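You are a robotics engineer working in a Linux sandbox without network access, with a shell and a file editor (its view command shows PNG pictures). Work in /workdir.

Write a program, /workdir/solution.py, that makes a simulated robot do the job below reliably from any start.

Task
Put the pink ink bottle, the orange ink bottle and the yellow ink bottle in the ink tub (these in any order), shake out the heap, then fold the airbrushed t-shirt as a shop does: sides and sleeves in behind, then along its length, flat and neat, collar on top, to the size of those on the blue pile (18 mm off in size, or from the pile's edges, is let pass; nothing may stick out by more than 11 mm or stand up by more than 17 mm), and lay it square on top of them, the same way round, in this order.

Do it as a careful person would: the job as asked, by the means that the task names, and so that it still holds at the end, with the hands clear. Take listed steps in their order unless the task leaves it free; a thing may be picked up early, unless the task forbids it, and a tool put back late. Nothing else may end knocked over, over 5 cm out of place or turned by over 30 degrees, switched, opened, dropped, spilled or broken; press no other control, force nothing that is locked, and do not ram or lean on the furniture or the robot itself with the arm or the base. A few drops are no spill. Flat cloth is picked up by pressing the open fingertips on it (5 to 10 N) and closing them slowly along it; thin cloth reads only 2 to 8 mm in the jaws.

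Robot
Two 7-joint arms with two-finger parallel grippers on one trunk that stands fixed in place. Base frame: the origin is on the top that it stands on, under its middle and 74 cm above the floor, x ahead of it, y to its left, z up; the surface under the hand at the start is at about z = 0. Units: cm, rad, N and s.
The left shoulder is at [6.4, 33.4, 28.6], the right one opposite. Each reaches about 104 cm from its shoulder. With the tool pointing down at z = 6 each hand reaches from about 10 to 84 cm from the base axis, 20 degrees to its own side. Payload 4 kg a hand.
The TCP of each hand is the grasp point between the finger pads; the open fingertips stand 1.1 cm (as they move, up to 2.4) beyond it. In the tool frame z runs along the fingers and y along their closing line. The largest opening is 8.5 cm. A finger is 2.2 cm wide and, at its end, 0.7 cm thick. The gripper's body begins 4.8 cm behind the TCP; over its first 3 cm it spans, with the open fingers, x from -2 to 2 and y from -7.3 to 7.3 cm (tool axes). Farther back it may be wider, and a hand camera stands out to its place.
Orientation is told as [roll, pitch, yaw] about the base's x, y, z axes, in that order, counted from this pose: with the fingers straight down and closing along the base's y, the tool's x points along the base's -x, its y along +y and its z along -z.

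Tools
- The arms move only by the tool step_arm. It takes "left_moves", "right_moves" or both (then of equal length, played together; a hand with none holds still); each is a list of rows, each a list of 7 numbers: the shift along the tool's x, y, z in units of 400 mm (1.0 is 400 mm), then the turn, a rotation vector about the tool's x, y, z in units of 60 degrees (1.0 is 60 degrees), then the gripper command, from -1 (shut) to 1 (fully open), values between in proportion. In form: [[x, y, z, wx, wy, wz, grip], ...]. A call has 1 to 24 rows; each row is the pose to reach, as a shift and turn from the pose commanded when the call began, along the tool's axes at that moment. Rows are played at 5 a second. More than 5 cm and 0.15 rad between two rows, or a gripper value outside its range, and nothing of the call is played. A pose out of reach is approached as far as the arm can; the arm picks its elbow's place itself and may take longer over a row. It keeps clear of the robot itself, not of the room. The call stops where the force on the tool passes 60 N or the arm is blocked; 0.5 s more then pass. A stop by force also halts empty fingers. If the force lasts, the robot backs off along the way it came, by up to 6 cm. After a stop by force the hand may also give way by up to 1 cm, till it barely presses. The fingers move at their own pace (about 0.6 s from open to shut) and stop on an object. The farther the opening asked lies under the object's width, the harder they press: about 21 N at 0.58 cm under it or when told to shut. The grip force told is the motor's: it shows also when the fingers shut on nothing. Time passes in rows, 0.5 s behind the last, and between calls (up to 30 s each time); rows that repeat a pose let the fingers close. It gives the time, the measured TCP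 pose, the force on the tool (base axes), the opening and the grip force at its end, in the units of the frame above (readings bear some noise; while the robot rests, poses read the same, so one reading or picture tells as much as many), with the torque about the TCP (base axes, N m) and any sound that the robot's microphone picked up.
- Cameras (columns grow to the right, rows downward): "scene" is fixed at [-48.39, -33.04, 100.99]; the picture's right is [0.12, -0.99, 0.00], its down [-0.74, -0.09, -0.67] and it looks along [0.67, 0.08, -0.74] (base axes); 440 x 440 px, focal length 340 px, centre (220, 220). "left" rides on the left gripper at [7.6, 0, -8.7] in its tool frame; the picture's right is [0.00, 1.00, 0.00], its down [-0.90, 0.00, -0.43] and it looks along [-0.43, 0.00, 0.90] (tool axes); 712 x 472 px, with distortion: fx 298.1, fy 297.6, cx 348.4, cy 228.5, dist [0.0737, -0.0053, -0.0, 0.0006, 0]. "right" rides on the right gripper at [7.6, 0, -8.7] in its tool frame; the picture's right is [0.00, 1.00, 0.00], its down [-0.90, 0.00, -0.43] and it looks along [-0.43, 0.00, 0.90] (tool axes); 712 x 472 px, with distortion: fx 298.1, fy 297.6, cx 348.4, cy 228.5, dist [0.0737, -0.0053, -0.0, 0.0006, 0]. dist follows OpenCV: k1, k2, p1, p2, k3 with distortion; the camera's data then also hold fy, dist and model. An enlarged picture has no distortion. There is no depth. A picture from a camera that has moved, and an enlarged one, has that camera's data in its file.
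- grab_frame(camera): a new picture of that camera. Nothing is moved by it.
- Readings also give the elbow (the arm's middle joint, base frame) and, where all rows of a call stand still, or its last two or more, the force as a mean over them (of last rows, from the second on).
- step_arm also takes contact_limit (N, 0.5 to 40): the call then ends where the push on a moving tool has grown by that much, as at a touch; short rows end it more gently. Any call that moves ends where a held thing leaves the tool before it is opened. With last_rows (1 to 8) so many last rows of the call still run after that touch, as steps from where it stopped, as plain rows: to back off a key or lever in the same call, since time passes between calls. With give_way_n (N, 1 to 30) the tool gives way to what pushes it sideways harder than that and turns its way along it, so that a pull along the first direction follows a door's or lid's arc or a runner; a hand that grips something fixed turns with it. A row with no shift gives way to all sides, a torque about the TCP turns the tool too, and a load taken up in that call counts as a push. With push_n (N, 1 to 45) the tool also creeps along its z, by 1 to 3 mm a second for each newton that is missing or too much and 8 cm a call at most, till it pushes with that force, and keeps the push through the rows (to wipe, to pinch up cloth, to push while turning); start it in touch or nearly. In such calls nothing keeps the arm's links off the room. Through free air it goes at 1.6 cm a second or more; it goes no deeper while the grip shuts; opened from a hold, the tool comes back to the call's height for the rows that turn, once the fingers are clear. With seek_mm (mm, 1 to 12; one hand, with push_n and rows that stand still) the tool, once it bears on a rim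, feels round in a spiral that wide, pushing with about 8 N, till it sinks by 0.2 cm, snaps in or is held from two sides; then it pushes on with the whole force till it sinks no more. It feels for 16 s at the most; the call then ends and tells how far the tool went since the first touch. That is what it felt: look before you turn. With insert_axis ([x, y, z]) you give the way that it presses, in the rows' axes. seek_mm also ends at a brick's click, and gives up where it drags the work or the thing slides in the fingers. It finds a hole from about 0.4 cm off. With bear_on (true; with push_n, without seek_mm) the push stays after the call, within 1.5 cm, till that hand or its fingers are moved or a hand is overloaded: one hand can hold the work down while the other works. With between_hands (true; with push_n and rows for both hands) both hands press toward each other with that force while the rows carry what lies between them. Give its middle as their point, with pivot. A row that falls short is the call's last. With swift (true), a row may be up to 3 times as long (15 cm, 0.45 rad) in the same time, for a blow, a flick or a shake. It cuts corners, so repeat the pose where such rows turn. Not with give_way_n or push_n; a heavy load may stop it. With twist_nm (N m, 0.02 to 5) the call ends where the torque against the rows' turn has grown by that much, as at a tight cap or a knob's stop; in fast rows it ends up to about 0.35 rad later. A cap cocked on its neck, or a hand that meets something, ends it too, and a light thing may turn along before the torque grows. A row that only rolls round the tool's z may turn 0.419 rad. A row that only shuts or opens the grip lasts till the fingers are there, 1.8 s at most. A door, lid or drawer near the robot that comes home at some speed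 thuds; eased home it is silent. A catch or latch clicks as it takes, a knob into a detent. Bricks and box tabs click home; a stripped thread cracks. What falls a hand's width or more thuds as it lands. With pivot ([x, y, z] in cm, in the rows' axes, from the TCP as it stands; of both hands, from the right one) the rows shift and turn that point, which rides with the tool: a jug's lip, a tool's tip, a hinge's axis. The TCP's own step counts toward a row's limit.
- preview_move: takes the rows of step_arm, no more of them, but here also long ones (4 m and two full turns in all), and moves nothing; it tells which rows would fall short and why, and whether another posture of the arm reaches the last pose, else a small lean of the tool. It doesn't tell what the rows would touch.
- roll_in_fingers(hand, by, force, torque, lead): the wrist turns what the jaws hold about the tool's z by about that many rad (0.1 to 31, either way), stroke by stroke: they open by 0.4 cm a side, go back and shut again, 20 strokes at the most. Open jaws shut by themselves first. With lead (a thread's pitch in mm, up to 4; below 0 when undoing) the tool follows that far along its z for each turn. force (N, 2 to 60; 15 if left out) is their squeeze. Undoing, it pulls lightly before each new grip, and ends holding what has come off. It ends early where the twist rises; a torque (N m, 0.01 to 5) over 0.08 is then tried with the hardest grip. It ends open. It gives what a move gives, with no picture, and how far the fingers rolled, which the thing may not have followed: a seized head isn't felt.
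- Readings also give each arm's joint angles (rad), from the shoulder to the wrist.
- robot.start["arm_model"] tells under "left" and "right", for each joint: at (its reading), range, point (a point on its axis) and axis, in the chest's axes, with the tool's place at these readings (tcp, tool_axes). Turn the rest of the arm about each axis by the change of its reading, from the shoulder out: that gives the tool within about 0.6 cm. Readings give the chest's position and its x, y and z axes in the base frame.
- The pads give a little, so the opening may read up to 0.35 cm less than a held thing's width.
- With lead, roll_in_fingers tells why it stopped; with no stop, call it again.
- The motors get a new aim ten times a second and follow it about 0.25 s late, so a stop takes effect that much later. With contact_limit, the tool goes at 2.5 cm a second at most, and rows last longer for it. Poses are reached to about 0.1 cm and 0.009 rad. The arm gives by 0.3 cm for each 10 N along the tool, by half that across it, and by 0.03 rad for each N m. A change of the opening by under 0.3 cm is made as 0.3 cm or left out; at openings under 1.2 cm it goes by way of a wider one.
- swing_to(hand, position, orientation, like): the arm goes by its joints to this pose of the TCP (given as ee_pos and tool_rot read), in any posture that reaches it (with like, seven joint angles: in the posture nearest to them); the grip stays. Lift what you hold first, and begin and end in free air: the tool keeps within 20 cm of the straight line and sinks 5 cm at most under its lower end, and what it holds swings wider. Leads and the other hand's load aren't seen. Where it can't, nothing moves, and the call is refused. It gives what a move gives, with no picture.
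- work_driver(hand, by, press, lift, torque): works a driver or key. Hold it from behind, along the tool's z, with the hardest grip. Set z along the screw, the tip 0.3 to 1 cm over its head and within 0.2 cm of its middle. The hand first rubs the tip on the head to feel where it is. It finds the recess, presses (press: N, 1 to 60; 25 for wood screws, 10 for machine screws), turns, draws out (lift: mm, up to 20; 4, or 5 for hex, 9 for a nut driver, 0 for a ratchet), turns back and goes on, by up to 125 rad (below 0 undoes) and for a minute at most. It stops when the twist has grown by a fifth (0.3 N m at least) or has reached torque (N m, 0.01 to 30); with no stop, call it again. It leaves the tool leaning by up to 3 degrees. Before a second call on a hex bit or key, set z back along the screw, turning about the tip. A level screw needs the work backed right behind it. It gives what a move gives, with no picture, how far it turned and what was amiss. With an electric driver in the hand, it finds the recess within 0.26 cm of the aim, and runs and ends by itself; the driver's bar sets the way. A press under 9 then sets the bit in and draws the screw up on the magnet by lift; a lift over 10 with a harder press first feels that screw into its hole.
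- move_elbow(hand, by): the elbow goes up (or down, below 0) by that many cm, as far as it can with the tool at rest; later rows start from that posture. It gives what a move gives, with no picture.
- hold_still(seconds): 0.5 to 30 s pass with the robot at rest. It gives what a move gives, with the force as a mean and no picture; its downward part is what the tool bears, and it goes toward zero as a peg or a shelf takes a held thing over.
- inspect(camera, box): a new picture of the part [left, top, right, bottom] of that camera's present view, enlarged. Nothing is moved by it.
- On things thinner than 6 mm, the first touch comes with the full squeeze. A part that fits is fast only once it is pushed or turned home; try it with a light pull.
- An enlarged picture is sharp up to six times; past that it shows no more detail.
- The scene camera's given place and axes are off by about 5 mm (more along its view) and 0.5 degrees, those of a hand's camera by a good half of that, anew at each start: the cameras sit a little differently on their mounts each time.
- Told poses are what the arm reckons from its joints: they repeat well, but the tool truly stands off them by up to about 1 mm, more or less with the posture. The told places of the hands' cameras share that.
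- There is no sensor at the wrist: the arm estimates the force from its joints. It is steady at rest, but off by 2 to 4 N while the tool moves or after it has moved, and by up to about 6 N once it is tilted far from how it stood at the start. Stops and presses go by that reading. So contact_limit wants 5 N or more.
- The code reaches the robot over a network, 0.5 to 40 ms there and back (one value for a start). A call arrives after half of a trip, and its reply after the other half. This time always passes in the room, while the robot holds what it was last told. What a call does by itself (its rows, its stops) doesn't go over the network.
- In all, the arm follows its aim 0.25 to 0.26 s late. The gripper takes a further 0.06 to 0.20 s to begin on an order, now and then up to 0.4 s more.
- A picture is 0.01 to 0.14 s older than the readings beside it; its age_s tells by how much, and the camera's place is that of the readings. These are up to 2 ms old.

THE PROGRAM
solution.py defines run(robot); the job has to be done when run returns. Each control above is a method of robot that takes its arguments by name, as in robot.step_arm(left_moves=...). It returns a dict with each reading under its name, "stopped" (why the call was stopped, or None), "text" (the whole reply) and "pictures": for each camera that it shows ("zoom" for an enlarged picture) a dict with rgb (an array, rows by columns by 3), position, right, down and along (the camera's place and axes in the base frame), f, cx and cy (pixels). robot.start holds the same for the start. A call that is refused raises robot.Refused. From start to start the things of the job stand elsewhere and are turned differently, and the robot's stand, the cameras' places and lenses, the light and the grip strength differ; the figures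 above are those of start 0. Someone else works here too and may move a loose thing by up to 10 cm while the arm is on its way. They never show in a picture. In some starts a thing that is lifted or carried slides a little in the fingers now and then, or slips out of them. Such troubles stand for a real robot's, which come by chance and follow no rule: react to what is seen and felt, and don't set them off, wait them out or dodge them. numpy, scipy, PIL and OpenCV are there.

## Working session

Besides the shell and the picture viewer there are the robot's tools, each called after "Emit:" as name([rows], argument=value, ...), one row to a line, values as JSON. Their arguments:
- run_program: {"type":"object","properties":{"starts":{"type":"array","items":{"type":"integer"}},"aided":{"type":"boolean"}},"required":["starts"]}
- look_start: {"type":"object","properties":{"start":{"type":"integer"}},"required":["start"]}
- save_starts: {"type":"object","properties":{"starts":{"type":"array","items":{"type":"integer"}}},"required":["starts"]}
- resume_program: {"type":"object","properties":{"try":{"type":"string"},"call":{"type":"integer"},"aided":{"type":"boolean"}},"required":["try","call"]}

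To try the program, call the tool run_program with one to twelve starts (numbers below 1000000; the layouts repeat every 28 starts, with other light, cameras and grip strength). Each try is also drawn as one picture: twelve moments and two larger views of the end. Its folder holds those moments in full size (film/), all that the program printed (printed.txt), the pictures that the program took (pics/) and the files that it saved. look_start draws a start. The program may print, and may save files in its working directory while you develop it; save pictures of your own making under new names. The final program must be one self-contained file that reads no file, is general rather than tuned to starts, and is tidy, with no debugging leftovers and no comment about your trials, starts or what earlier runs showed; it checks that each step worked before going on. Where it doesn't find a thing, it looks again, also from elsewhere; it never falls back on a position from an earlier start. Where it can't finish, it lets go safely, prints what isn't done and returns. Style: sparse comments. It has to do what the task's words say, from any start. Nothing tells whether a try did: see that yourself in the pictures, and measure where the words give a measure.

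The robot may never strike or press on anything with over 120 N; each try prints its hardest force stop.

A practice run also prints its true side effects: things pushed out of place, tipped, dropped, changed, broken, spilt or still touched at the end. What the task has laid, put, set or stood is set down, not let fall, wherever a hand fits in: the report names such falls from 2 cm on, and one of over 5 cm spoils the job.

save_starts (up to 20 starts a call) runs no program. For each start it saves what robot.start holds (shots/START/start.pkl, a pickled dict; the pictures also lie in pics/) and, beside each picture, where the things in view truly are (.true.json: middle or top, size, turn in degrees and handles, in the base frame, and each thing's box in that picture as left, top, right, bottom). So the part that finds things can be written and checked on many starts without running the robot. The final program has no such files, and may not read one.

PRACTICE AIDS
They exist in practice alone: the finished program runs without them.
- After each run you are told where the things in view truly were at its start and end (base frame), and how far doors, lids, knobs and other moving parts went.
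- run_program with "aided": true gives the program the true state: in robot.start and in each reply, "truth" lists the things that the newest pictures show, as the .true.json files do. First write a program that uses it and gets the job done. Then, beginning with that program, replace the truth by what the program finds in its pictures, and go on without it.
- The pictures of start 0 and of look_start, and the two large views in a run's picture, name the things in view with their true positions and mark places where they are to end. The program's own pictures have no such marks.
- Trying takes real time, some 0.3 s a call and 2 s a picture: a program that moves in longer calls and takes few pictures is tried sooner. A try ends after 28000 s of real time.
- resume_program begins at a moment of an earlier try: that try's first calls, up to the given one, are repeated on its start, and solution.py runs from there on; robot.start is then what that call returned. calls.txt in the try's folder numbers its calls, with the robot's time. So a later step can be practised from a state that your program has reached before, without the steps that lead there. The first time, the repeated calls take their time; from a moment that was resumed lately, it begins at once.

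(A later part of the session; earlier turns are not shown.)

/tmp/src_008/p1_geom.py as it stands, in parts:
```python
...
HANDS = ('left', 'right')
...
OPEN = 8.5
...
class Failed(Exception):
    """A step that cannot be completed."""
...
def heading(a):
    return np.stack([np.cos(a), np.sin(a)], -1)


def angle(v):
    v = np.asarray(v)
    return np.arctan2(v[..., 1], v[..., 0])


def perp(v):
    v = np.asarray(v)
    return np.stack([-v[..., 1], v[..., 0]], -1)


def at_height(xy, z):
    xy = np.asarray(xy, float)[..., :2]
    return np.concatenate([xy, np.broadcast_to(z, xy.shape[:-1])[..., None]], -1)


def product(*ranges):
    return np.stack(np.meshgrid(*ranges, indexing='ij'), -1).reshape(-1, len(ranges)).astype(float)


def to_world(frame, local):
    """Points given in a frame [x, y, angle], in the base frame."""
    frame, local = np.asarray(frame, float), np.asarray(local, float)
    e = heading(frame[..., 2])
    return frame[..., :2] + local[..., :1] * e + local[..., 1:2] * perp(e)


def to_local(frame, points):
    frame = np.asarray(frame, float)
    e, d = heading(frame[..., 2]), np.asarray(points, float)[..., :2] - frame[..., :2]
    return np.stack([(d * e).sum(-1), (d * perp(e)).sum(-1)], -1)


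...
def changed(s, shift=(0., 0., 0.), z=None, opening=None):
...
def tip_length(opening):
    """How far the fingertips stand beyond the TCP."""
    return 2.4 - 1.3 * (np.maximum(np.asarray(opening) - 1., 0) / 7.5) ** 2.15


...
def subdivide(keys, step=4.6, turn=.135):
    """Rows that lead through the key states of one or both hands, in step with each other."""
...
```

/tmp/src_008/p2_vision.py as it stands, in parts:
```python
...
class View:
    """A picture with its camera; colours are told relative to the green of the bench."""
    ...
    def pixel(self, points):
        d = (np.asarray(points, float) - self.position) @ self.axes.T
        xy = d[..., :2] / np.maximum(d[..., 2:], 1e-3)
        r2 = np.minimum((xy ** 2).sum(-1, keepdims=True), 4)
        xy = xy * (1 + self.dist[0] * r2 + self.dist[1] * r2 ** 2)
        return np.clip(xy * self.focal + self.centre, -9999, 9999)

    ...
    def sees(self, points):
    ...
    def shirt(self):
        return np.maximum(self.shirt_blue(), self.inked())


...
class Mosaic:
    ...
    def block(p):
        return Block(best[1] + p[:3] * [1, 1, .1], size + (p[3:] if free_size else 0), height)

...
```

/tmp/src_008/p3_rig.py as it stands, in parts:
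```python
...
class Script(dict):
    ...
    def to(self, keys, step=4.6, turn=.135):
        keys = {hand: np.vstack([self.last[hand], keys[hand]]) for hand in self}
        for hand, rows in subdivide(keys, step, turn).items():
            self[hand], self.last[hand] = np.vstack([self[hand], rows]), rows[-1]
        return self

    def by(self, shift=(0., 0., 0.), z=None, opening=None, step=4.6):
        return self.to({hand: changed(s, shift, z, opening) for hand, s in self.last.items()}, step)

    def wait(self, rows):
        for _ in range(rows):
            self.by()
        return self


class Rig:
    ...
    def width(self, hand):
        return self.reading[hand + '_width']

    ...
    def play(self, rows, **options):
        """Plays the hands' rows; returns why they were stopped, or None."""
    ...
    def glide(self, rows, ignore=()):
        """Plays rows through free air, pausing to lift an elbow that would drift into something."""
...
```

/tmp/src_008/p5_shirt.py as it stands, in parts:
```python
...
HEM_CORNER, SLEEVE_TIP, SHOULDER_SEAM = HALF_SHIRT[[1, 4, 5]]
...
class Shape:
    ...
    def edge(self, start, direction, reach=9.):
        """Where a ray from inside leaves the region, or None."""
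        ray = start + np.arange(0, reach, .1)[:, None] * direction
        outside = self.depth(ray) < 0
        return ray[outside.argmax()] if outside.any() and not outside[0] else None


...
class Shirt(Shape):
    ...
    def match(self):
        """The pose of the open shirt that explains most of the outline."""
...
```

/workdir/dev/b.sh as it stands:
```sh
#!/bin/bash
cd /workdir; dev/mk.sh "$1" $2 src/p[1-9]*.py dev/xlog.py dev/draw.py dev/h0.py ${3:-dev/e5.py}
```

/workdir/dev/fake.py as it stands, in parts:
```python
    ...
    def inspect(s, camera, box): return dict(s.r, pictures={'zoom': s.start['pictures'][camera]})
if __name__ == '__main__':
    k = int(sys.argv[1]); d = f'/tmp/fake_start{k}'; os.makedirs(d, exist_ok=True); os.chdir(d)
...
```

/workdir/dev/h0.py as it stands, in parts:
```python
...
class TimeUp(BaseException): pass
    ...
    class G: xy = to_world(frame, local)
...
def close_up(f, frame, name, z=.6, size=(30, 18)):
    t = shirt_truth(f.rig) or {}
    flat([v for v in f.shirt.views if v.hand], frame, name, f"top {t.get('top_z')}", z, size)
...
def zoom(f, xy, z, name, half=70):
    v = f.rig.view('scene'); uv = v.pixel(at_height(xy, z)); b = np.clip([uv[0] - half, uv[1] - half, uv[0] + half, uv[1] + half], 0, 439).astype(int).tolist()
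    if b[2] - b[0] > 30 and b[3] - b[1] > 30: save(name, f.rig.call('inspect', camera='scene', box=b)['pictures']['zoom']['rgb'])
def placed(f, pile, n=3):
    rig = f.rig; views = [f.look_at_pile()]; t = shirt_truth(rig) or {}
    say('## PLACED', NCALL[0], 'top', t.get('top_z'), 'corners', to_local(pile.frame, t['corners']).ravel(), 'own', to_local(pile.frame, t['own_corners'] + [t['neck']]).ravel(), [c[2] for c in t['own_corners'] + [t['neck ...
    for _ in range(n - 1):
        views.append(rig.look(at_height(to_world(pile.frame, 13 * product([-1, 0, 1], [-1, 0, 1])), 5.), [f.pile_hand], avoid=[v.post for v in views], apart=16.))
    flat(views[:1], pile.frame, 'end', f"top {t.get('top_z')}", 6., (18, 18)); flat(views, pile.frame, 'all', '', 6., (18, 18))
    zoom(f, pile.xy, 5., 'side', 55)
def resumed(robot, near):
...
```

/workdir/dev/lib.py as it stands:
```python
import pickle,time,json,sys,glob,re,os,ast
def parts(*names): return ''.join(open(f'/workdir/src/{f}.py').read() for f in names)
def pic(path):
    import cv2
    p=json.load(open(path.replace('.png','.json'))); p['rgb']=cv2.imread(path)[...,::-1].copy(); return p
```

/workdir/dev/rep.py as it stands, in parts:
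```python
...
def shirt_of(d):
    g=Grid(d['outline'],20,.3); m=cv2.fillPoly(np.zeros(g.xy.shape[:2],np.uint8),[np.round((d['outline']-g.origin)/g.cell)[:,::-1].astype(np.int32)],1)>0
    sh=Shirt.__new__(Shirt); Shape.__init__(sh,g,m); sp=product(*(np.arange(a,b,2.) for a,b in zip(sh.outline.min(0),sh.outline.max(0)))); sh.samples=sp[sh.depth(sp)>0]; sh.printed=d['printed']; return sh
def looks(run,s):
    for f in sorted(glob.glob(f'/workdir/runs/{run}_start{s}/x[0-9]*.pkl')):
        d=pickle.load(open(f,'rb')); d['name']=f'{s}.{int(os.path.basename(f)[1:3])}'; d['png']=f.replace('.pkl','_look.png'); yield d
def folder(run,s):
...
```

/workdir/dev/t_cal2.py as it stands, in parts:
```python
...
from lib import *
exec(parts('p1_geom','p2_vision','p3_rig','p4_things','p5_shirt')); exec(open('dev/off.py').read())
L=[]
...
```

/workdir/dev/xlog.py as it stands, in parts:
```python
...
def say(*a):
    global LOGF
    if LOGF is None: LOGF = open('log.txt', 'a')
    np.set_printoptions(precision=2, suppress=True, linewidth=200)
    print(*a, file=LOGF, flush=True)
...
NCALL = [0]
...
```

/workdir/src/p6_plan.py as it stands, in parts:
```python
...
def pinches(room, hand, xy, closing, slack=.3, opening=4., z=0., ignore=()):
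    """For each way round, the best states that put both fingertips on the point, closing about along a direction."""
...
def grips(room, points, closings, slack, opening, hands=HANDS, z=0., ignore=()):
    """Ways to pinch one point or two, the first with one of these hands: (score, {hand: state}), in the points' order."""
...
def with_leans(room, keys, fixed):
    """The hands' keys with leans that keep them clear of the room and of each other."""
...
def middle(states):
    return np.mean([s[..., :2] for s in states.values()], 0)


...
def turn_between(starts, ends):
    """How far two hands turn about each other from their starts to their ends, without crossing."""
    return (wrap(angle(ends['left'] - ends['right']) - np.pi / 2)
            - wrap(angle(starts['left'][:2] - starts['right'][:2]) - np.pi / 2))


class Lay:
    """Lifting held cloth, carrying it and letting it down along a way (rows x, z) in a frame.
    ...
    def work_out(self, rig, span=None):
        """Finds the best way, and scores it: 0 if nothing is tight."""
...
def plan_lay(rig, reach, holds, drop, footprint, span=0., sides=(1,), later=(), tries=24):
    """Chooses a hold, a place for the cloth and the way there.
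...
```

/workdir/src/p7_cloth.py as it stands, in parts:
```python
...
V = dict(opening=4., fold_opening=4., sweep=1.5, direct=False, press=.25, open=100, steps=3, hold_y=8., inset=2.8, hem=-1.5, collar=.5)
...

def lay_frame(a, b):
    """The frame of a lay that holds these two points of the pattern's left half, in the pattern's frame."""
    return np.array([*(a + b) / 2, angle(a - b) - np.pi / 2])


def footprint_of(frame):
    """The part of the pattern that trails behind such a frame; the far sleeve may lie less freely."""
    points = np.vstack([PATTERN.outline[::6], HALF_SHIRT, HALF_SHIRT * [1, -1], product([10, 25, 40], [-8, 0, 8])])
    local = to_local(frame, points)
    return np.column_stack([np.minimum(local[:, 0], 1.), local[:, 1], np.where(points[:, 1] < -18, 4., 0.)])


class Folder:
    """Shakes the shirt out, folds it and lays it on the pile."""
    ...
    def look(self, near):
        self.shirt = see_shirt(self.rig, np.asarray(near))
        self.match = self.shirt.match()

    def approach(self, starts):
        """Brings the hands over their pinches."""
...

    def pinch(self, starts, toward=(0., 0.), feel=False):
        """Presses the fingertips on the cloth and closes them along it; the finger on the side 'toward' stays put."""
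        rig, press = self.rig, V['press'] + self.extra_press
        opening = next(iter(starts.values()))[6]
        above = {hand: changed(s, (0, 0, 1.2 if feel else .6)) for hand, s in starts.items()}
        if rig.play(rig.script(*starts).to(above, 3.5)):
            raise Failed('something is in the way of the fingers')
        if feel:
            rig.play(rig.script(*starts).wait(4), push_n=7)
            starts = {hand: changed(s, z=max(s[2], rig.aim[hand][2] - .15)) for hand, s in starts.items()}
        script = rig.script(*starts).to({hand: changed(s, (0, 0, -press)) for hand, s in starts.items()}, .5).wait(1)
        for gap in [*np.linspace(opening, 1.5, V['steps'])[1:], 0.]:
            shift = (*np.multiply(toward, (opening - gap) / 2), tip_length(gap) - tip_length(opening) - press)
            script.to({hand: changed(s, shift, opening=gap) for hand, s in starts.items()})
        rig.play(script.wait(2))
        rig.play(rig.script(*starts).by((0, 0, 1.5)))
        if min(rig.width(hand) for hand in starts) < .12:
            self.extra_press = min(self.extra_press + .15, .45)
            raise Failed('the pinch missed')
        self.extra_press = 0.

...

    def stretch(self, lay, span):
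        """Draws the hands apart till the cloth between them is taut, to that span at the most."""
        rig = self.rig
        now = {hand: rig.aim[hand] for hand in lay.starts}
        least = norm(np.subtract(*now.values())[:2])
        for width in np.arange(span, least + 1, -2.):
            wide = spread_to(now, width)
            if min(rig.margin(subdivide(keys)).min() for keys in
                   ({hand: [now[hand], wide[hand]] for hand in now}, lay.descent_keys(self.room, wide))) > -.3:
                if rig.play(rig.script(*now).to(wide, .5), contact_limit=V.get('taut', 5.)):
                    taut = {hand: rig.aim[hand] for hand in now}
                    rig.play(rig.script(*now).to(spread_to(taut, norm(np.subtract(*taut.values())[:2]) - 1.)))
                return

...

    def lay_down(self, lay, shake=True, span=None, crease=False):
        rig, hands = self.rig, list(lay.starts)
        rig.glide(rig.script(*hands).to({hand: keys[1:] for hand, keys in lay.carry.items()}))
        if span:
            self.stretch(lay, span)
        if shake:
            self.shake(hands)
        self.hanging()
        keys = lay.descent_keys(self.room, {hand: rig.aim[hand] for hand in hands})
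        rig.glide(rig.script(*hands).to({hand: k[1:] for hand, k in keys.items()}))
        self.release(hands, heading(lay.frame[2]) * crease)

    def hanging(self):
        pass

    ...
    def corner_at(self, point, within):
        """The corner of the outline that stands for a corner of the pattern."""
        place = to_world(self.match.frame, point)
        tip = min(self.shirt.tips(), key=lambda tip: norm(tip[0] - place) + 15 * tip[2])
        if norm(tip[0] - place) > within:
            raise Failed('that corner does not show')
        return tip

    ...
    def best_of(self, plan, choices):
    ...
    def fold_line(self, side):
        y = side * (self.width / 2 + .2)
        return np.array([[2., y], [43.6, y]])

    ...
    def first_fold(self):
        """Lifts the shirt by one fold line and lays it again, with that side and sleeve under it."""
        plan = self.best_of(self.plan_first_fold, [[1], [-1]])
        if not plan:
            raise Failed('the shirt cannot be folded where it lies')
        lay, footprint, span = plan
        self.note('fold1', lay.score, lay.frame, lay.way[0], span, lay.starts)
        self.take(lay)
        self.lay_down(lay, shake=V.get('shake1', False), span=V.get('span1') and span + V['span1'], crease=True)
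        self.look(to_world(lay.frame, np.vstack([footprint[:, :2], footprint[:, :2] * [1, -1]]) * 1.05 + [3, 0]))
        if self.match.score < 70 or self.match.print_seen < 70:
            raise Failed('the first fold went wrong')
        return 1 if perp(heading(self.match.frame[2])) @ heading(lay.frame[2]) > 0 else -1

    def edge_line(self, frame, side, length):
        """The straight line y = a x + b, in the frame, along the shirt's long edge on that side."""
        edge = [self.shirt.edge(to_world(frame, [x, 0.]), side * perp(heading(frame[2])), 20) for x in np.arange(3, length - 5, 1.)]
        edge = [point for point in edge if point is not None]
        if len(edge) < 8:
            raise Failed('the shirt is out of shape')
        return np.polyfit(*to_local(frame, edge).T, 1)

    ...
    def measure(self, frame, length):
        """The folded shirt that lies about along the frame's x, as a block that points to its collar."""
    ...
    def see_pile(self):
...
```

View /tmp/a.png

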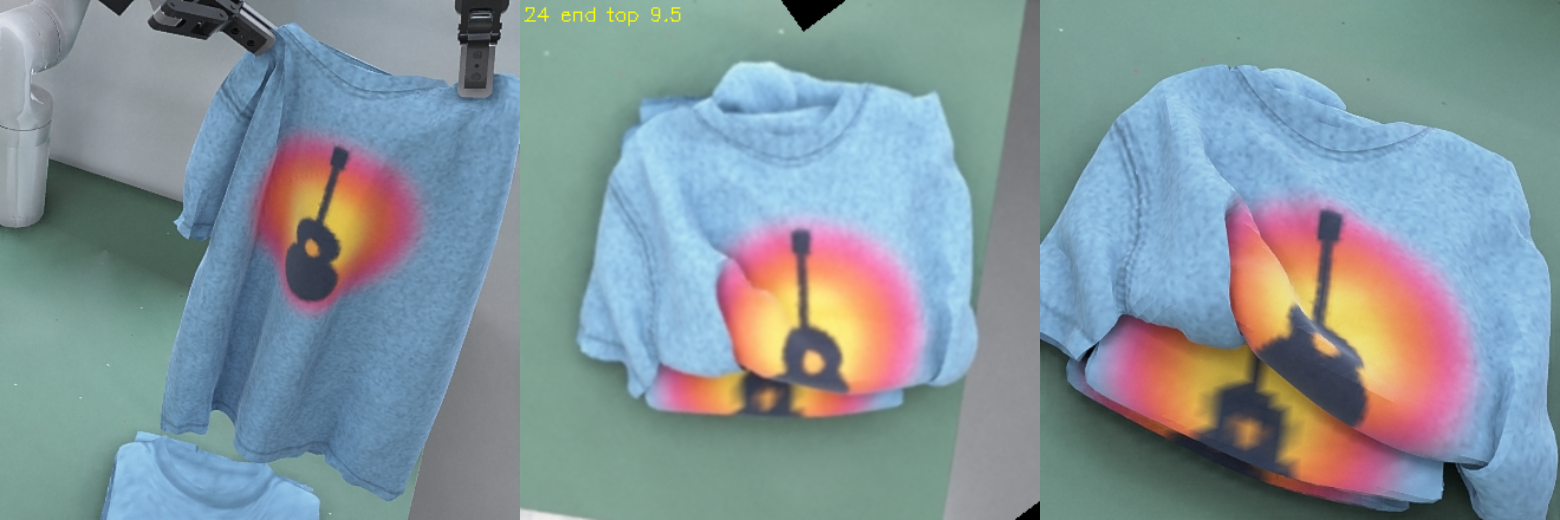

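```bash
cd /workdir; cp -r src /tmp/src_012; python3 - <<'E'
s=open('src/p7_cloth.py').read()
old=s[s.index("    def pinch(self, starts"):s.index("    def stretch(self")]
new='''    def pinch(self, starts, toward=(0., 0.), feel=False, least=.12, press=0.):
        """Presses the fingertips on the cloth and closes them along it; the finger on the side 'toward' stays put."""
        rig, press = self.rig, V['press'] + self.extra_press + press
        opening = next(iter(starts.values()))[6]
        above = {hand: changed(s, (0, 0, 1.2 if feel else .9)) for hand, s in starts.items()}
        if rig.play(rig.script(*starts).to(above, 3.5)):
            raise Failed('something is in the way of the fingers')
        if feel:
            rig.play(rig.script(*starts).wait(4), push_n=7)
            starts = {hand: changed(s, z=max(s[2], rig.aim[hand][2] - .15)) for hand, s in starts.items()}
        script = rig.script(*starts).to({hand: changed(s, (0, 0, -press)) for hand, s in starts.items()}, .5).wait(1)
        for gap in [*np.linspace(opening, 1.5, max(int(opening - .5), 2))[1:], 0.]:
            rise = tip_length(gap) - tip_length(opening) - press
            script.to({hand: changed(s, (*along_jaws(s, toward) * (opening - gap) / 2, rise), opening=gap)
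                       for hand, s in starts.items()})
        rig.play(script.wait(2))
        rig.play(rig.script(*starts).by((0, 0, 1.5)))
        if min(rig.width(hand) for hand in starts) < least:
            self.extra_press = min(self.extra_press + .15, .45)
            raise Failed('the pinch missed')
        self.extra_press = 0.

    def release(self, hands, onward=(0., 0.), stroke=1.5):
        """Opens the hands; with a direction, the rear finger stays put and then strokes the held edge over."""
        script = self.rig.script(*hands)
        for _ in range(2):
            script.to({hand: changed(s, 1.1 * along_jaws(s, onward), opening=s[6] + 2.2) for hand, s in script.last.items()})
        script.wait(1).by((*np.multiply(onward, stroke), .2), step=1.)
        self.rig.play(script.by((0, 0, 4)).by((0, 0, 4.5), opening=OPEN))

'''
s=s.replace(old,new)
s=s.replace('''def lay_frame(a, b):''','''def along_jaws(s, vector):
    """The part of a level vector that lies along the closing line of the fingers."""
    closing = perp(heading(s[3]))
    return closing * (closing @ vector)


def lay_frame(a, b):''')
s=s.replace('''    def lay_down(self, lay, shake=True, span=None, crease=False):''','''    def lay_down(self, lay, shake=True, span=None, stroke=0.):''').replace("self.release(hands, heading(lay.frame[2]) * crease)","self.release(hands, heading(lay.frame[2]) * (stroke > 0), stroke)")
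s=s.replace("crease=True","stroke=1.5")
s+='''
    # ---- valley folds

    def edge_holds(self, edges, inward, opening, slack=.25, thick=0., hands=HANDS):
        """Holds with one finger on the bench beside each of these edge points, and the other on the cloth."""
        points = [edge + (opening / 2 - V.get('beside', .7)) * inward for edge in edges]
        holds = grips(self.room, points, [angle(inward)] * 2, slack, opening, hands, thick / 2)
        for _, starts in holds:
            for s in starts.values():
                tilt = along_jaws(s, inward) * thick / opening
                s[4:6] += tilt
                s[:2] -= tilt * tip_length(opening)
        return holds

    def plan_turn_over(self, holds, crease, inward, peak, thick=0.):
        """The holds and keys that carry an edge over a crease (a point on it, and the way across it)."""
        options, turns = [], np.linspace(0, np.pi, 7)[1:]
        for score, starts in holds:
            keys = {}
            for hand, s in starts.items():
                shut = changed(s, (*along_jaws(s, inward) * s[6] / 2, 1.3), opening=0.)
                radius = (crease - shut[:2] - 2.4 * s[4:6]) @ inward
                keys[hand] = np.repeat(shut[None], len(turns) + 1, 0)
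                keys[hand][1:, :2] += (radius * (1 - np.cos(turns)))[:, None] * inward
                keys[hand][1:, 2] = 3.2 + thick + peak * max(radius, 4.) * np.sin(turns)
            keys = with_leans(self.room, keys, (0,))
            for k in keys.values():
                k[:, :2] -= 2.4 * (k[:, 4:6] - k[0, 4:6])
            margin = self.rig.margin(subdivide(keys)).min()
            options.append((score + 2 * min(margin - 2, 0) - 99 * (margin < -.3), starts, keys))
        if not options or max(option[0] for option in options) < -40:
            raise Failed('that fold is out of reach')
        return max(options, key=lambda option: option[0])

    def turn_over(self, starts, keys, inward, least=.12):
        self.approach(starts)
        self.pinch(starts, inward, least=least)
        self.rig.glide(self.rig.script(*starts).to({hand: k[1:4] for hand, k in keys.items()}, 3.))
        self.hanging()
        self.rig.glide(self.rig.script(*starts).to({hand: k[4:] for hand, k in keys.items()}, 2.5))
        self.release(starts, inward, V.get('stroke', 3.))

    def side_fold(self, folded):
        frame = self.match.frame
        slope, offset = self.edge_line(frame, folded, 48.)
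        crease = to_world(frame, [0, offset - folded * (self.width + V.get('side_loop', .3))])
        inward = folded * perp(heading(frame[2] + np.arctan(slope)))
        hem = self.shirt.edge(to_world(frame, [6, -folded * 13]), -heading(frame[2]), 12)
        tip = self.corner_at(SLEEVE_TIP * [1, -folded], 8.)[0]
        along = heading(frame[2])
        edges = [self.shirt.edge(point, -inward, 12) for point in (hem + 1.8 * along, tip - 1.3 * along + 5 * inward)]
        score, starts, keys = self.plan_turn_over(self.edge_holds(edges, inward, 3.6), crease, inward, .7, .3)
        self.note('side', score, edges, starts, keys)
        self.turn_over(starts, keys, inward)
        self.look(to_world(frame, product([-3, 25, 53], [-14, 14])))
        return self.measure(frame, 48.)

    def end_edges(self, block, end, y):
        """The two points of the block's hem (-1) or collar (1) end at that distance from its middle line, +y first."""
        edges = [self.shirt.edge(to_world(block.frame, [end * (block.size[0] / 2 - 8), side * y]), end * heading(block.frame[2]), 12)
                 for side in (1, -1)]
        if edges[0] is None or edges[1] is None:
            raise Failed('the shirt is out of shape')
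        return edges

    def length_fold(self, strip):
        along = heading(strip.frame[2])
        edges = self.end_edges(strip, -1, strip.size[1] / 2 - V.get('hem_y', 2.3))
        crease = to_world(strip.frame, [-V.get('len_loop', .9), 0])
        score, starts, keys = self.plan_turn_over(self.edge_holds(edges, along, 4., thick=.3), crease, along, .6, .7)
        self.note('length', score, edges, starts, keys)
        self.turn_over(starts, keys, along)
        self.look(to_world(strip.frame, product([-5, 28], [-14, 14])))
        return self.measure(np.array([*strip.xy, strip.frame[2]]), 24.)

    def plan_onto_pile(self, packet, pile):
        """A lay by both shoulders, all layers, that turns the packet over."""
        along, y, opening = heading(packet.frame[2]), packet.size[1] / 2 - V.get('top_y', 2.6), V.get('top_opening', 5.4)
        edges = self.end_edges(packet, 1, y)
        drop = to_local(packet.frame, edges)[:, 0].mean() + packet.size[0] / 2 - opening + .7
        frame = np.array([*to_world(pile.frame, [drop - packet.size[0] / 2, 0]), pile.frame[2]])
        way = np.array([[-drop + 1, drop + 5], [-drop + 2, drop + 2.4], [-.62 * drop, .72 * drop + 2.4], [-.25 * drop, .3 * drop + 3], [-1.5, 4.6], [0, 3.8]])
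        way[:, 1] += pile.height - .2
        options = []
        for score, starts in self.edge_holds(edges, -along, opening, thick=.7):
            ends = {hand: to_world(frame, [0, side * y]) for hand, side in zip(starts, (-1, 1))}
            lay = Lay(starts, frame, turn_between(starts, ends), drop + 2.4, way)
            lay.score = score + lay.work_out(self.rig)
            options.append(lay)
        if not options or max(lay.score for lay in options) < -40:
            raise Failed('the shirt cannot be brought to the pile')
        return max(options, key=lambda lay: lay.score)

    def onto_pile(self, lay, packet):
        self.note('onto', lay.score, lay.frame, lay.turn, lay.drop, lay.starts)
        self.approach(lay.starts)
        self.pinch(lay.starts, -heading(packet.frame[2]))
        self.lay_down(lay, shake=False, stroke=V.get('top_stroke', 4.))
'''
open('src/p7_cloth.py','w').write(s)
E
cat > dev/e8.py <<'E'
def _hang2(self):
    a = self.rig.aim; zoom(self, middle(a), max(a['left'][2], a['right'][2]) / 2, 'hang', 75)
Folder.hanging = _hang2
def flip(f, strip, side):
    across = side * perp(heading(strip.frame[2]))
    edges = [f.shirt.edge(to_world(strip.frame, [x - strip.size[0] / 2, side * 5.]), across, 12) for x in (2.2, 43.)]
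    holds = f.edge_holds(edges, -across, 4., thick=.2)
    frame = lay_frame(*f.fold_line(1)); footprint = footprint_of(frame)
    later = [(to_local(frame, [[1.8, -16], [35.7, -25]]), 0., .25, HANDS), (to_local(frame, [[1.5, 8.5], [1.5, -8.5]]), np.pi / 2, .25, HANDS),
             (to_local(frame, [[45, 8.5], [45, -8.5]]), np.pi / 2, .25, HANDS)]
    lay = plan_lay(f.rig, f.reach, holds, 38., footprint, 40.8, (-side,), later)
    return lay, footprint, across
def run(robot):
    try:
        frame = np.array([42.22, 17.53, -3.55]); f = resumed(robot, to_world(frame, product([-27, 0, 27], [-14, 14])))
        strip = f.measure(np.array([*to_world(frame, [-24, 0]), frame[2]]), 48.)
        lay, footprint, across = f.best_of(lambda s: flip(f, strip, s), [[1], [-1]])
        say('flip', lay.score, lay.frame, lay.way, lay.starts)
        f.approach(lay.starts); f.pinch(lay.starts, -across); f.lay_down(lay, shake=False, stroke=1.5)
        f.look(to_world(lay.frame, np.vstack([footprint[:, :2], footprint[:, :2] * [1, -1]]) * 1.05 + [3, 0]))
        m = f.match.frame; close_up(f, np.array([*to_world(m, [24, 0]), m[2]]), 'f1', size=(30, 30)); say('## CP1', NCALL[0], m)
        strip = f.side_fold(1 if perp(heading(m[2])) @ heading(lay.frame[2]) > 0 else -1); close_up(f, strip.frame, 'f2'); zoom(f, strip.xy, 1., 'f2z'); say('## CP2', NCALL[0], strip.frame)
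        packet = f.length_fold(strip); close_up(f, packet.frame, 'f3', 1.2, (18, 18)); zoom(f, packet.xy, 1., 'f3z', 50); say('## CP3', NCALL[0], packet.frame)
        pile = f.see_pile()
        f.onto_pile(f.plan_onto_pile(packet, pile), packet); placed(f, pile, 2)
    except Exception as e:
        say(traceback.format_exc()); print('error', repr(e)[:150])
E
cat dev/mk.sh; dev/b.sh "24" 3000 dev/e8.py; cat > dev/t_e8.py <<'E'
import sys; sys.path.insert(0,'/workdir/dev')
from rep import *
exec(open('/workdir/dev/e8.py').read().split('def run(')[0].split('Folder.hanging = _hang2')[1])
rig,f=folder(None,24); Folder.note=lambda s,*a:print(*a)
d=list(looks('012',24))[0]; f.shirt=shirt_of(d); frame = np.array([42.22, 17.53, -3.55])
strip = f.measure(np.array([*to_world(frame, [-24, 0]), frame[2]]), 48.)
for s in (1,-1):
    try:
        lay,_,_=flip(f,strip,s); print(s,lay.score,lay.frame,rig.tab(lay.frame),lay.way,lay.starts)
    except Failed as e: print(s,e)
E
time python3 dev/t_e8.py
```

```text
#!/bin/bash
# usage: mk.sh "starts list" limit parts...
cd /workdir; S=$1; L=$2; shift; shift
cat "$@" > solution.py; echo "STARTS=[$S]; LIMIT=$L" >> solution.py; python -m py_compile solution.py && wc -l solution.py
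2162 solution.py
measured [42.3 17.4 -3.6] [48.4 23.4] taper 0.5304315196998124 out 0.5234336532170829
1 -2.5867205481297857 [48.  -8.   5.3] [60.  74.6] [[-41.   39.5]
 [-30.1  31.4]
 [-18.7  20. ]
 [ -7.3   7.7]
 [ -1.5   3.4]
 [ -0.    3. ]] {'right': array([58.1, -1.3,  2.3,  2.7,  0. ,  0.1,  4. ]), 'left': array([21.3, 15. ,  2.5, -0.4, -0.2,  0.2,  4. ])}
-1 -10.655137458578407 [28.2  0.5  3.9] [68.  54.6] [[-41.   39.5]
 [-30.1  31.4]
 [-18.7  20. ]
 [ -7.3   7.7]
 [ -1.5   3.4]
 [ -0.    3. ]] {'right': array([64.8, 17.9,  2.3, -0.2,  0.7, -0.2,  4. ]), 'left': array([29.6, 34.8,  2.4, -0.2, -0.2, -0.1,  4. ])}
real	0m10.393s
user	0m9.560s
sys	0m0.917s
```

Emit:
resume_program(try="008_start24", call=201, aided=true)

```text
start 24: the program ran to its end; ended at 602 s after 61 calls; force stops 0; side effects: none; picture: runs/013_start24/film.png
truly, at the start (base frame, cm): pink ink bottle middle [28.6, -13.3, 5.0], turned 35.0 degrees; ink tub inside top [13.2, -17.6, 0.4], turned 52.0 degrees; orange ink bottle middle [25.0, -8.2, 5.0], turned 24.0 degrees; yellow ink bottle middle [16.5, -1.3, 5.0], turned 59.0 degrees; airbrushed t-shirt middle [42.4, 62.4, 3.2], its own corners (two of the hem, then the upper outer ends) [[43.8, 68.4, 0.2], [41.0, 61.3, 0.1], [32.4, 57.2, 0.8], [35.9, 66.1, 1.3]], the middle of its top edge [31.6, 56.9, 0.4], 19% lying open; folded t-shirt middle [66.2, 34.1, 3.1], turned 56.0 degrees; folded t-shirt middle [64.5, 34.0, 1.0], turned 54.0 degrees
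truly, at the end (base frame, cm): pink ink bottle middle [17.4, -16.5, 5.4], turned 23.0 degrees; orange ink bottle middle [11.6, -16.0, 5.4], turned 50.0 degrees; yellow ink bottle middle [13.3, -21.6, 5.4], turned 96.0 degrees; airbrushed t-shirt middle [55.6, 5.6, 1.1], its own corners (two of the hem, then the upper outer ends) [[68.5, 6.2, 0.7], [63.4, 17.1, 1.4], [59.0, 5.0, 2.4], [59.5, 5.2, 0.6]], the middle of its top edge [66.2, 10.9, 0.2], 29% lying open; folded t-shirt middle [66.2, 34.1, 3.1], turned 56.0 degrees; folded t-shirt middle [64.5, 34.0, 1.0], turned 54.0 degrees
error Failed('the shirt cannot be brought to the pile')
```

```bash
cd /workdir; cat > dev/show.py <<'E'
import sys,glob,cv2,numpy as np
d=sys.argv[1]; H=int(sys.argv[2]) if len(sys.argv)>2 else 400; skip=sys.argv[3].split(',') if len(sys.argv)>3 else ['look']
fs=[f for f in sorted(glob.glob(f'/workdir/runs/{d}/x*.png')) if not any(k in f for k in skip)]
rows=[[]]; W=1700
for f in fs:
    i=cv2.imread(f); i=cv2.resize(i,(int(i.shape[1]*H/i.shape[0]),H),interpolation=cv2.INTER_AREA); cv2.putText(i,f.split('/')[-1][1:-4],(2,H-6),0,.5,(0,255,255),1)
    if sum(x.shape[1] for x in rows[-1])+i.shape[1]>W: rows.append([])
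    rows[-1].append(i)
rows=[np.hstack(r) for r in rows]; w=max(r.shape[1] for r in rows)
cv2.imwrite('/tmp/a.png',np.vstack([np.pad(r,((0,0),(0,w-r.shape[1]),(0,0))) for r in rows]))
E
python3 dev/show.py 013_start24 420; grep -v grab runs/013_start24/log.txt | grep -E "^##|w0\.|w1\.|STOP|flip" | cut -c1-260
```

```text
## LOOK 1 call 3 area 1116 score 58 print 112 frame [67.   12.82  2.72] {'own_corners': [[60.7, -0.3, 0.2], [64.8, 14.5, 0.8], [27.6, 20.6, 0.1], [30.9, 21.4, 1.6]], 'neck': [20.4, 26.1, 0.2], 'lies_open': 0.59, 'top_z': 3.0, 'size': None}
## R=18 measured [42.22 17.46 -3.55] [48.49 23.36] taper 0.5281801125703532 out 0.6670069236901881
## R=21 unplanned <lambda> the shirt is out of reach
flip -2.577495120949371 [48.05 -7.97  5.32] [[-41.    39.5 ]
[8 t=512.1 R=84] step 9  |l [22.12, 16.87, 2.81] F[0.3, -3.6, 13.3] w0.47 |r [58.98, 0.46, 2.78] F[-0.9, -4.8, 7.8] w0.43 
[9 t=512.8 R=95] step 1  |l [22.11, 17.03, 3.99] F[-1.2, 0.6, -1.2] w0.43 |r [58.85, 0.52, 3.75] F[1.1, -2.1, -1.3] w0.43 
[10 t=518.3 R=161] step 24  |l [42.17, 42.2, 45.88] F[-0.3, 0.8, -0.7] w0.43 |r [22.93, 6.57, 46.04] F[0.4, -1.3, -0.8] w0.43 
[11 t=519.6 R=173] step 4  |l [41.03, 37.17, 45.93] F[-1.3, 1.6, -1.3] w0.43 |r [7.9, 13.94, 46.02] F[0.2, -1.3, -1.4] w0.43 
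[14 t=523.6 R=216] step 16  |l [64.49, 3.53, 3.07] F[-1.8, 2.2, 2.3] w0.47 |r [31.5, -19.56, 3.09] F[-0.7, 1.0, 3.8] w0.43 
## LOOK 3 call 19 area 1416 score 102 print 0 frame [ 25.56 -14.05   0.58] {'own_corners': [[29.0, -19.7, 1.5], [17.1, -0.8, 1.1], [43.1, 28.8, 0.6], [55.7, 8.4, 0.7]], 'neck': [65.4, 11.1, 0.2], 'lies_open': 0.76, 'top_z': 2.5, 'size': None}
## CP1 19 [ 25.56 -14.05   0.58]
## R=251 side 5.139651992097411 [array([17.43,  0.83]), array([40.88, 27.99])] {'right': array([18.2 ,  0.03,  2.33,  0.61, -0.06, -0.04,  3.6 ]), 'left': array([41.51, 27.09,  2.27,  0.61, -0.  , -0.  ,  3.6 ])} {'right': array([[19.23, -1.45,  3.63,  0.61, -
[27 t=552.5 R=297] step 9  |l [42.63, 25.66, 2.61] F[-2.6, 3.0, 11.9] w0.29 |r [19.2, -1.2, 2.69] F[-1.7, 1.6, 9.7] w0.25 
[28 t=553.3 R=305] step 1  |l [42.46, 25.63, 3.63] F[-0.6, 1.0, 0.1] w0.25 |r [19.18, -1.45, 3.76] F[2.7, -0.8, 0.8] w0.25 
[29 t=555.2 R=323] step 6  |l [49.34, 15.93, 11.63] F[-1.3, 1.2, 0.7] w0.25 |r [20.74, -3.91, 6.29] F[-0.2, 0.0, -0.3] w0.25 
[32 t=557.5 R=346] step 8  |l [56.1, 6.35, 3.56] F[-1.3, 0.7, 2.7] w0.25 |r [22.49, -6.31, 3.55] F[1.2, -0.7, 0.6] w0.25 
## LOOK 6 call 40 area 1064 score 59 print 0 frame [22.25 -8.86  0.61] {'own_corners': [[29.1, -19.7, 1.6], [22.6, -8.7, 0.7], [58.6, 4.2, 2.5], [59.2, 4.7, 0.7]], 'neck': [65.4, 11.2, 0.2], 'lies_open': 0.57, 'top_z': 3.8, 'size': None}
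## R=385 measured [45.93 -0.48  0.58] [48.26 22.3 ] taper -0.06664165103189312 out 0.839089987968606
## CP2 42 [45.93 -0.48  0.58]
## R=389 length 4.4898608224097405 [array([20.46, -6.51]), array([ 30.13, -21.34])] {'left': array([21.35, -5.7 ,  2.43, -1.24,  0.09, -0.05,  4.  ]), 'right': array([ 31.03, -20.95,   2.43,  -0.99,   0.08,   0.14,   4.  ])} {'left': array([[23.18, -5.07,  3.7
[48 t=586.5 R=435] step 9  |l [23.08, -5.21, 2.73] F[-1.3, 1.2, 9.0] w0.4 |r [32.49, -19.91, 2.71] F[-3.1, -3.6, 10.7] w0.32 
[49 t=587.2 R=443] step 1  |l [23.15, -5.11, 3.87] F[-0.9, 2.3, -0.5] w0.36 |r [32.64, -19.85, 3.89] F[1.2, -2.4, -0.5] w0.32 
[50 t=590.6 R=475] step 10  |l [40.45, 6.93, 16.14] F[1.0, 2.1, 2.0] w0.36 |r [49.6, -8.52, 16.13] F[0.7, -0.2, -1.1] w0.32 
[53 t=593.6 R=508] step 12  |l [57.3, 17.94, 3.8] F[-0.8, 1.4, 2.4] w0.4 |r [66.71, 2.62, 3.98] F[-0.6, -1.7, 3.2] w0.32 
## LOOK 10 call 57 area 562 score 46 print 3 frame [47.71 -3.73  0.45] {'own_corners': [[68.5, 6.2, 0.7], [63.4, 17.1, 1.4], [59.0, 5.0, 2.4], [59.5, 5.2, 0.6]], 'neck': [66.2, 10.9, 0.2], 'lies_open': 0.29, 'top_z': 3.7, 'size': None}
## R=538 measured [56.25  6.62  0.5 ] [24.61 23.63] taper -1.1223529411764643 out 0.44676054164736456
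## CP3 59 [56.25  6.62  0.5 ]
```

View /tmp/a.png

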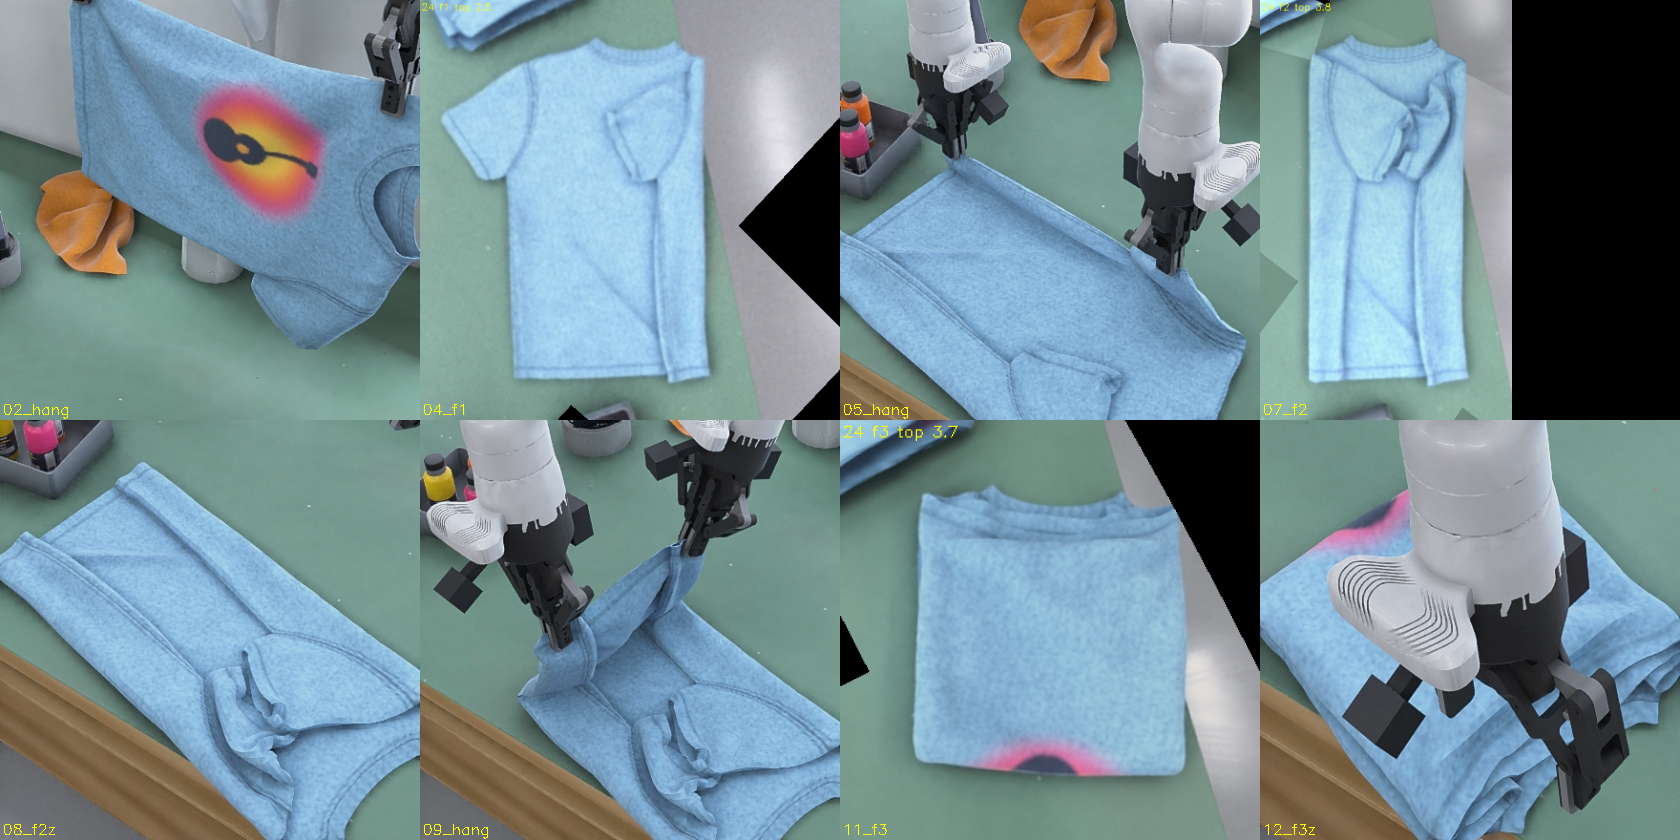

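```bash
cd /workdir
cat > dev/t_e8b.py <<'E'
import sys; sys.path.insert(0,'/workdir/dev')
from rep import *
rig,f=folder(None,24); Folder.note=lambda s,*a:print(*a)
d=list(looks('013',24))[-1]; f.shirt=shirt_of(d)
packet=f.measure(np.array([45.93,-.48,.58]),24.); pile=rig.room.things['pile']; print(pile.frame,pile.size)
along=heading(packet.frame[2]); edges=f.end_edges(packet,1,9.); print(edges)
for sc,st in f.edge_holds(edges,-along,5.4,thick=.7): print(sc,st)
for h in HANDS:
    for e in edges: print(h,e,[(s[0],o[0]) for s,o in pinches(rig.room,h,e-2*along,packet.frame[2],.25,5.4)])
_w=Lay.work_out
def w(s,r,span=None):
    x=_w(s,r,span); print('work',x,s.turn,s.carry is None); return x
Lay.work_out=w
f.plan_onto_pile(packet,pile)
E
python3 dev/t_e8b.py 2>&1 | tail -20; tail -5 runs/013_start24/calls.txt | cut -c1-150; head -3 runs/013_start24/calls.txt | cut -c1-150
```

```text
[66.  34.5  2.5] [24.4 21.6]
[array([62.7, 20.4]), array([70.1,  4. ])]
-0.9599134224847126 {'left': array([61.4, 19.4,  2.4, -1.3, -0.3,  0. ,  5.4]), 'right': array([69.1,  2.3,  2.5, -1.3, -0.4,  0.4,  5.4])}
-0.9870588249342287 {'left': array([61.4, 19.4,  2.4, -1.3, -0.3,  0. ,  5.4]), 'right': array([68.9,  2. ,  2.5,  1.8, -0.3,  0.6,  5.4])}
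-1.1643888997261 {'left': array([61.4, 19.4,  2.4,  1.8, -0.3,  0. ,  5.4]), 'right': array([69.1,  2.3,  2.5, -1.3, -0.4,  0.4,  5.4])}
-1.0958835984664888 {'left': array([61.4, 19.4,  2.4,  1.8, -0.3,  0. ,  5.4]), 'right': array([68.8,  2.2,  2.5,  1.8, -0.2,  0.4,  5.4])}
left [62.7 20.4] [(np.float64(-1.6116620809054512), array([61. , 19.1,  2.1,  1.8, -0. ,  0.1,  5.4])), (np.float64(-1.1198256612698074), array([61. , 19.1,  2.1, -1.3, -0. ,  0.1,  5.4]))]
left [70.1  4. ] [(np.float64(4.215752561419999), array([68.3,  3.1,  2. ,  2.1,  0. , -0.1,  5.4])), (np.float64(5.163451111785106), array([68.3,  3.1,  2. , -1.1,  0. , -0.1,  5.4]))]
right [62.7 20.4] [(np.float64(-1.5730250974058886), array([61.1, 18.6,  2.2,  1.8, -0.1,  0.4,  5.4])), (np.float64(-2.0859572318370776), array([61.1, 18.6,  2.2, -1.3, -0.1,  0.4,  5.4]))]
right [70.1  4. ] [(np.float64(-0.6827069329518354), array([68.6,  2.3,  2.2,  1.8, -0.1,  0.4,  5.4])), (np.float64(-0.9567281379902806), array([68.6,  2.3,  2.2, -1.3, -0.1,  0.4,  5.4]))]
work -inf -1.0503043052993344 True
work -inf -1.033961463285054 True
work -inf -1.0503043052993344 True
work -inf -1.0372740981042181 True
Traceback (most recent call last):
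  File "/workdir/dev/t_e8b.py", line 14, in <module>
    f.plan_onto_pile(packet,pile)
    ~~~~~~~~~~~~~~~~^^^^^^^^^^^^^
  File "<string>", line 2038, in plan_onto_pile
rep.Failed: the shirt cannot be brought to the pile
258 599.3 s grab_frame
259 599.9 s grab_frame
260 600.0 s inspect
261 602.2 s step_arm
262 602.2 s grab_frame
1 6.5 s step_arm
2 6.5 s grab_frame
3 6.6 s grab_frame
```

```bash
cd /workdir; cat > dev/stereo.py <<'E'
import sys; sys.path.insert(0,'/workdir/dev')
from lib import *
exec(parts('p1_geom','p2_vision'))
def load(f):
    d=pickle.load(open(f,'rb')); vs=[]
    for v in d['views']:
        w=View(v,v['hand'],v['colour']); w.hiders=v['hiders']; vs.append(w)
    return d['frame'],vs
def sweep(frame,vs,z0,z1,size=(16,16),cell=.08,dz=.1,win=.55):
    local=product(np.arange(size[0],-size[0],-cell),np.arange(size[1],-size[1],-cell)).reshape(int(round(2*size[0]/cell)),-1,2); xy=to_world(frame,local)
    zs=np.arange(z0,z1,dz); G=lambda a,s:cv2.GaussianBlur(a,(0,0),s/cell); cost=[]
    grey=[np.log(v.rgb.astype(np.float32).sum(-1)+10) for v in vs]
    seen=[v.sees(at_height(xy,(z0+z1)/2)) for v in vs]
    for z in zs:
        P=at_height(xy,z); ims=[]
        for v,g in zip(vs,grey):
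            uv=v.pixel(P).astype(np.float32); i=cv2.remap(g,uv[...,0],uv[...,1],cv2.INTER_CUBIC); i=G(i,.07)-G(i,.5); ims.append(i/np.sqrt(G(i*i,win)+1e-6))
        c=0;n=1e-6
        for a,b in itertools.combinations(range(len(vs)),2): m=seen[a]&seen[b]; c=c+G(ims[a]*ims[b],win)*m; n=n+m
        cost.append(c/n)
    cost=np.array(cost); Z=zs[cost.argmax(0)]; C=cost.max(0)
    return local,ndimage.median_filter(Z,5),C,xy
def picture(frame,vs,z0,z1,base,size=(16,16)):
    local,Z,C,xy=sweep(frame,vs,z0,z1,size); v=vs[0]; uv=v.pixel(at_height(xy,Z)).astype(np.float32); o=cv2.remap(v.rgb,uv[...,0],uv[...,1],cv2.INTER_LINEAR)[...,::-1].copy()
    h=cv2.applyColorMap(np.clip((Z-base)/4.5*255,0,255).astype(np.uint8),cv2.COLORMAP_TURBO); h[C<.25]=0
    for i in range(25,Z.shape[0],50):
        for j in range(25,Z.shape[1],50):
            if C[i,j]>.25: cv2.putText(h,f'{Z[i,j]-base:.1f}',(j-12,i+4),0,.38,(255,255,255),1)
    return np.hstack([o,h])
if __name__=='__main__':
    ims=[]
    for a in sys.argv[1:]:
        f,base,*sz=a.split(':'); base=float(base); frame,vs=load('/workdir/runs/'+f+'.pkl'); print(f,len(vs),[v.position.round() for v in vs])
        ims.append(picture(frame,vs,-.5,base+6,base,(int(sz[0]),16) if sz else (16,16)))
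    cv2.imwrite('/tmp/a.png',np.vstack(ims))
E
ls runs/013_start24/*.pkl; cat dev/lib.py | head -20; time python3 dev/stereo.py 012_start24/v06:4.1
```

```text
runs/013_start24/v04.pkl
runs/013_start24/v07.pkl
runs/013_start24/v11.pkl
runs/013_start24/x01.pkl
runs/013_start24/x03.pkl
runs/013_start24/x06.pkl
runs/013_start24/x10.pkl
import pickle,time,json,sys,glob,re,os,ast
def parts(*names): return ''.join(open(f'/workdir/src/{f}.py').read() for f in names)
def pic(path):
    import cv2
    p=json.load(open(path.replace('.png','.json'))); p['rgb']=cv2.imread(path)[...,::-1].copy(); return p
012_start24/v06 3 [array([62., 33., 49.]), array([63., 26., 60.]), array([52., 42., 61.])]
real	0m7.564s
user	0m6.979s
sys	0m1.417s
```

View /tmp/a.png

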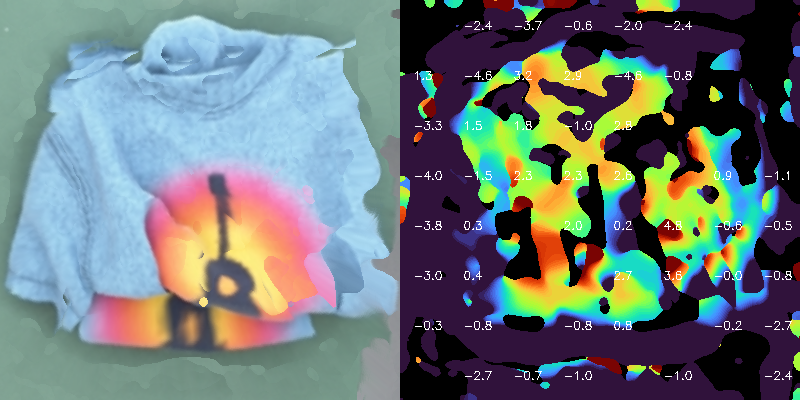

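```bash
cd /workdir; cat >> dev/t_e8b.py <<'E'
E
sed -i 's/^f.plan_onto_pile(packet,pile)/_m=rig.margin\ndef m(r,**k):\n    x=_m(r,**k); print(x.round(1)); return x\nrig.margin=m\nf.plan_onto_pile(packet,pile)/' dev/t_e8b.py; python3 dev/t_e8b.py 2>&1 | tail -25 | head -12; python3 -c "
import pickle
for n in ('04','07','11'): d=pickle.load(open(f'runs/013_start24/v{n}.pkl','rb')); print(n,len(d['views']))"
```

```text
[-7.6 -8.  -3.8  0.3  4.1  4.8  5.6  6.4  6.7  5.9  5.1  5.9  6.7  7.4  7.   6.3  6.1  3.6]
[-7.6 -8.  -3.8  0.3  4.1  4.7  5.3  6.   6.7  7.1  7.4  7.8  7.5  6.3  4.4  2.5  4.1  5.5  5.7  5.6  3.6]
[-7.6 -8.  -3.8  0.3  4.1  4.5  5.   5.4  5.6  5.9  5.9  6.1  6.3  6.5  5.9  4.8  4.   3.6]
work -inf -1.0503043052993344 True
[-0.8 -1.   0.7  2.3  3.7  4.3  4.1  4.   4.2  4.8  4.9  4.9  5.6  6.3  6.4  4.9  3.4]
[-0.8 -1.   0.7  2.3  3.7  3.6  3.5  3.5  4.   4.6  5.2  5.6  6.1  6.8  7.   6.   6.8  6.4]
[-0.8 -1.   0.7  2.3  3.7  3.6  3.5  3.5  3.5  3.3  3.2  3.1  3.   3.2  3.3  3.4  4.9  5.5  6.   6.   6. ]
[-0.8 -1.   0.7  2.3  3.7  4.4  4.2  4.   4.2  4.4  4.4  4.5  4.8  5.4  5.7  5.   3.4]
work -inf -1.033961463285054 True
[-7.6 -8.  -3.8  0.3  4.3  4.7  4.7  4.5  6.   4.8  5.1  5.4  4.5  5.6  6.2  6.5  6.3  4.9  3.6]
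[-7.6 -8.  -3.8  0.3  4.3  5.6  6.7  7.5  6.7  5.9  5.1  5.9  6.7  7.4  7.2  6.3  6.8  3.6]
[-7.6 -8.  -3.8  0.3  4.3  6.   7.6  9.1 10.3 10.   9.2  8.4  7.5  6.3  4.4  2.5  4.1  5.5  6.6  6.7  3.6]
04 1
07 2
11 1
```

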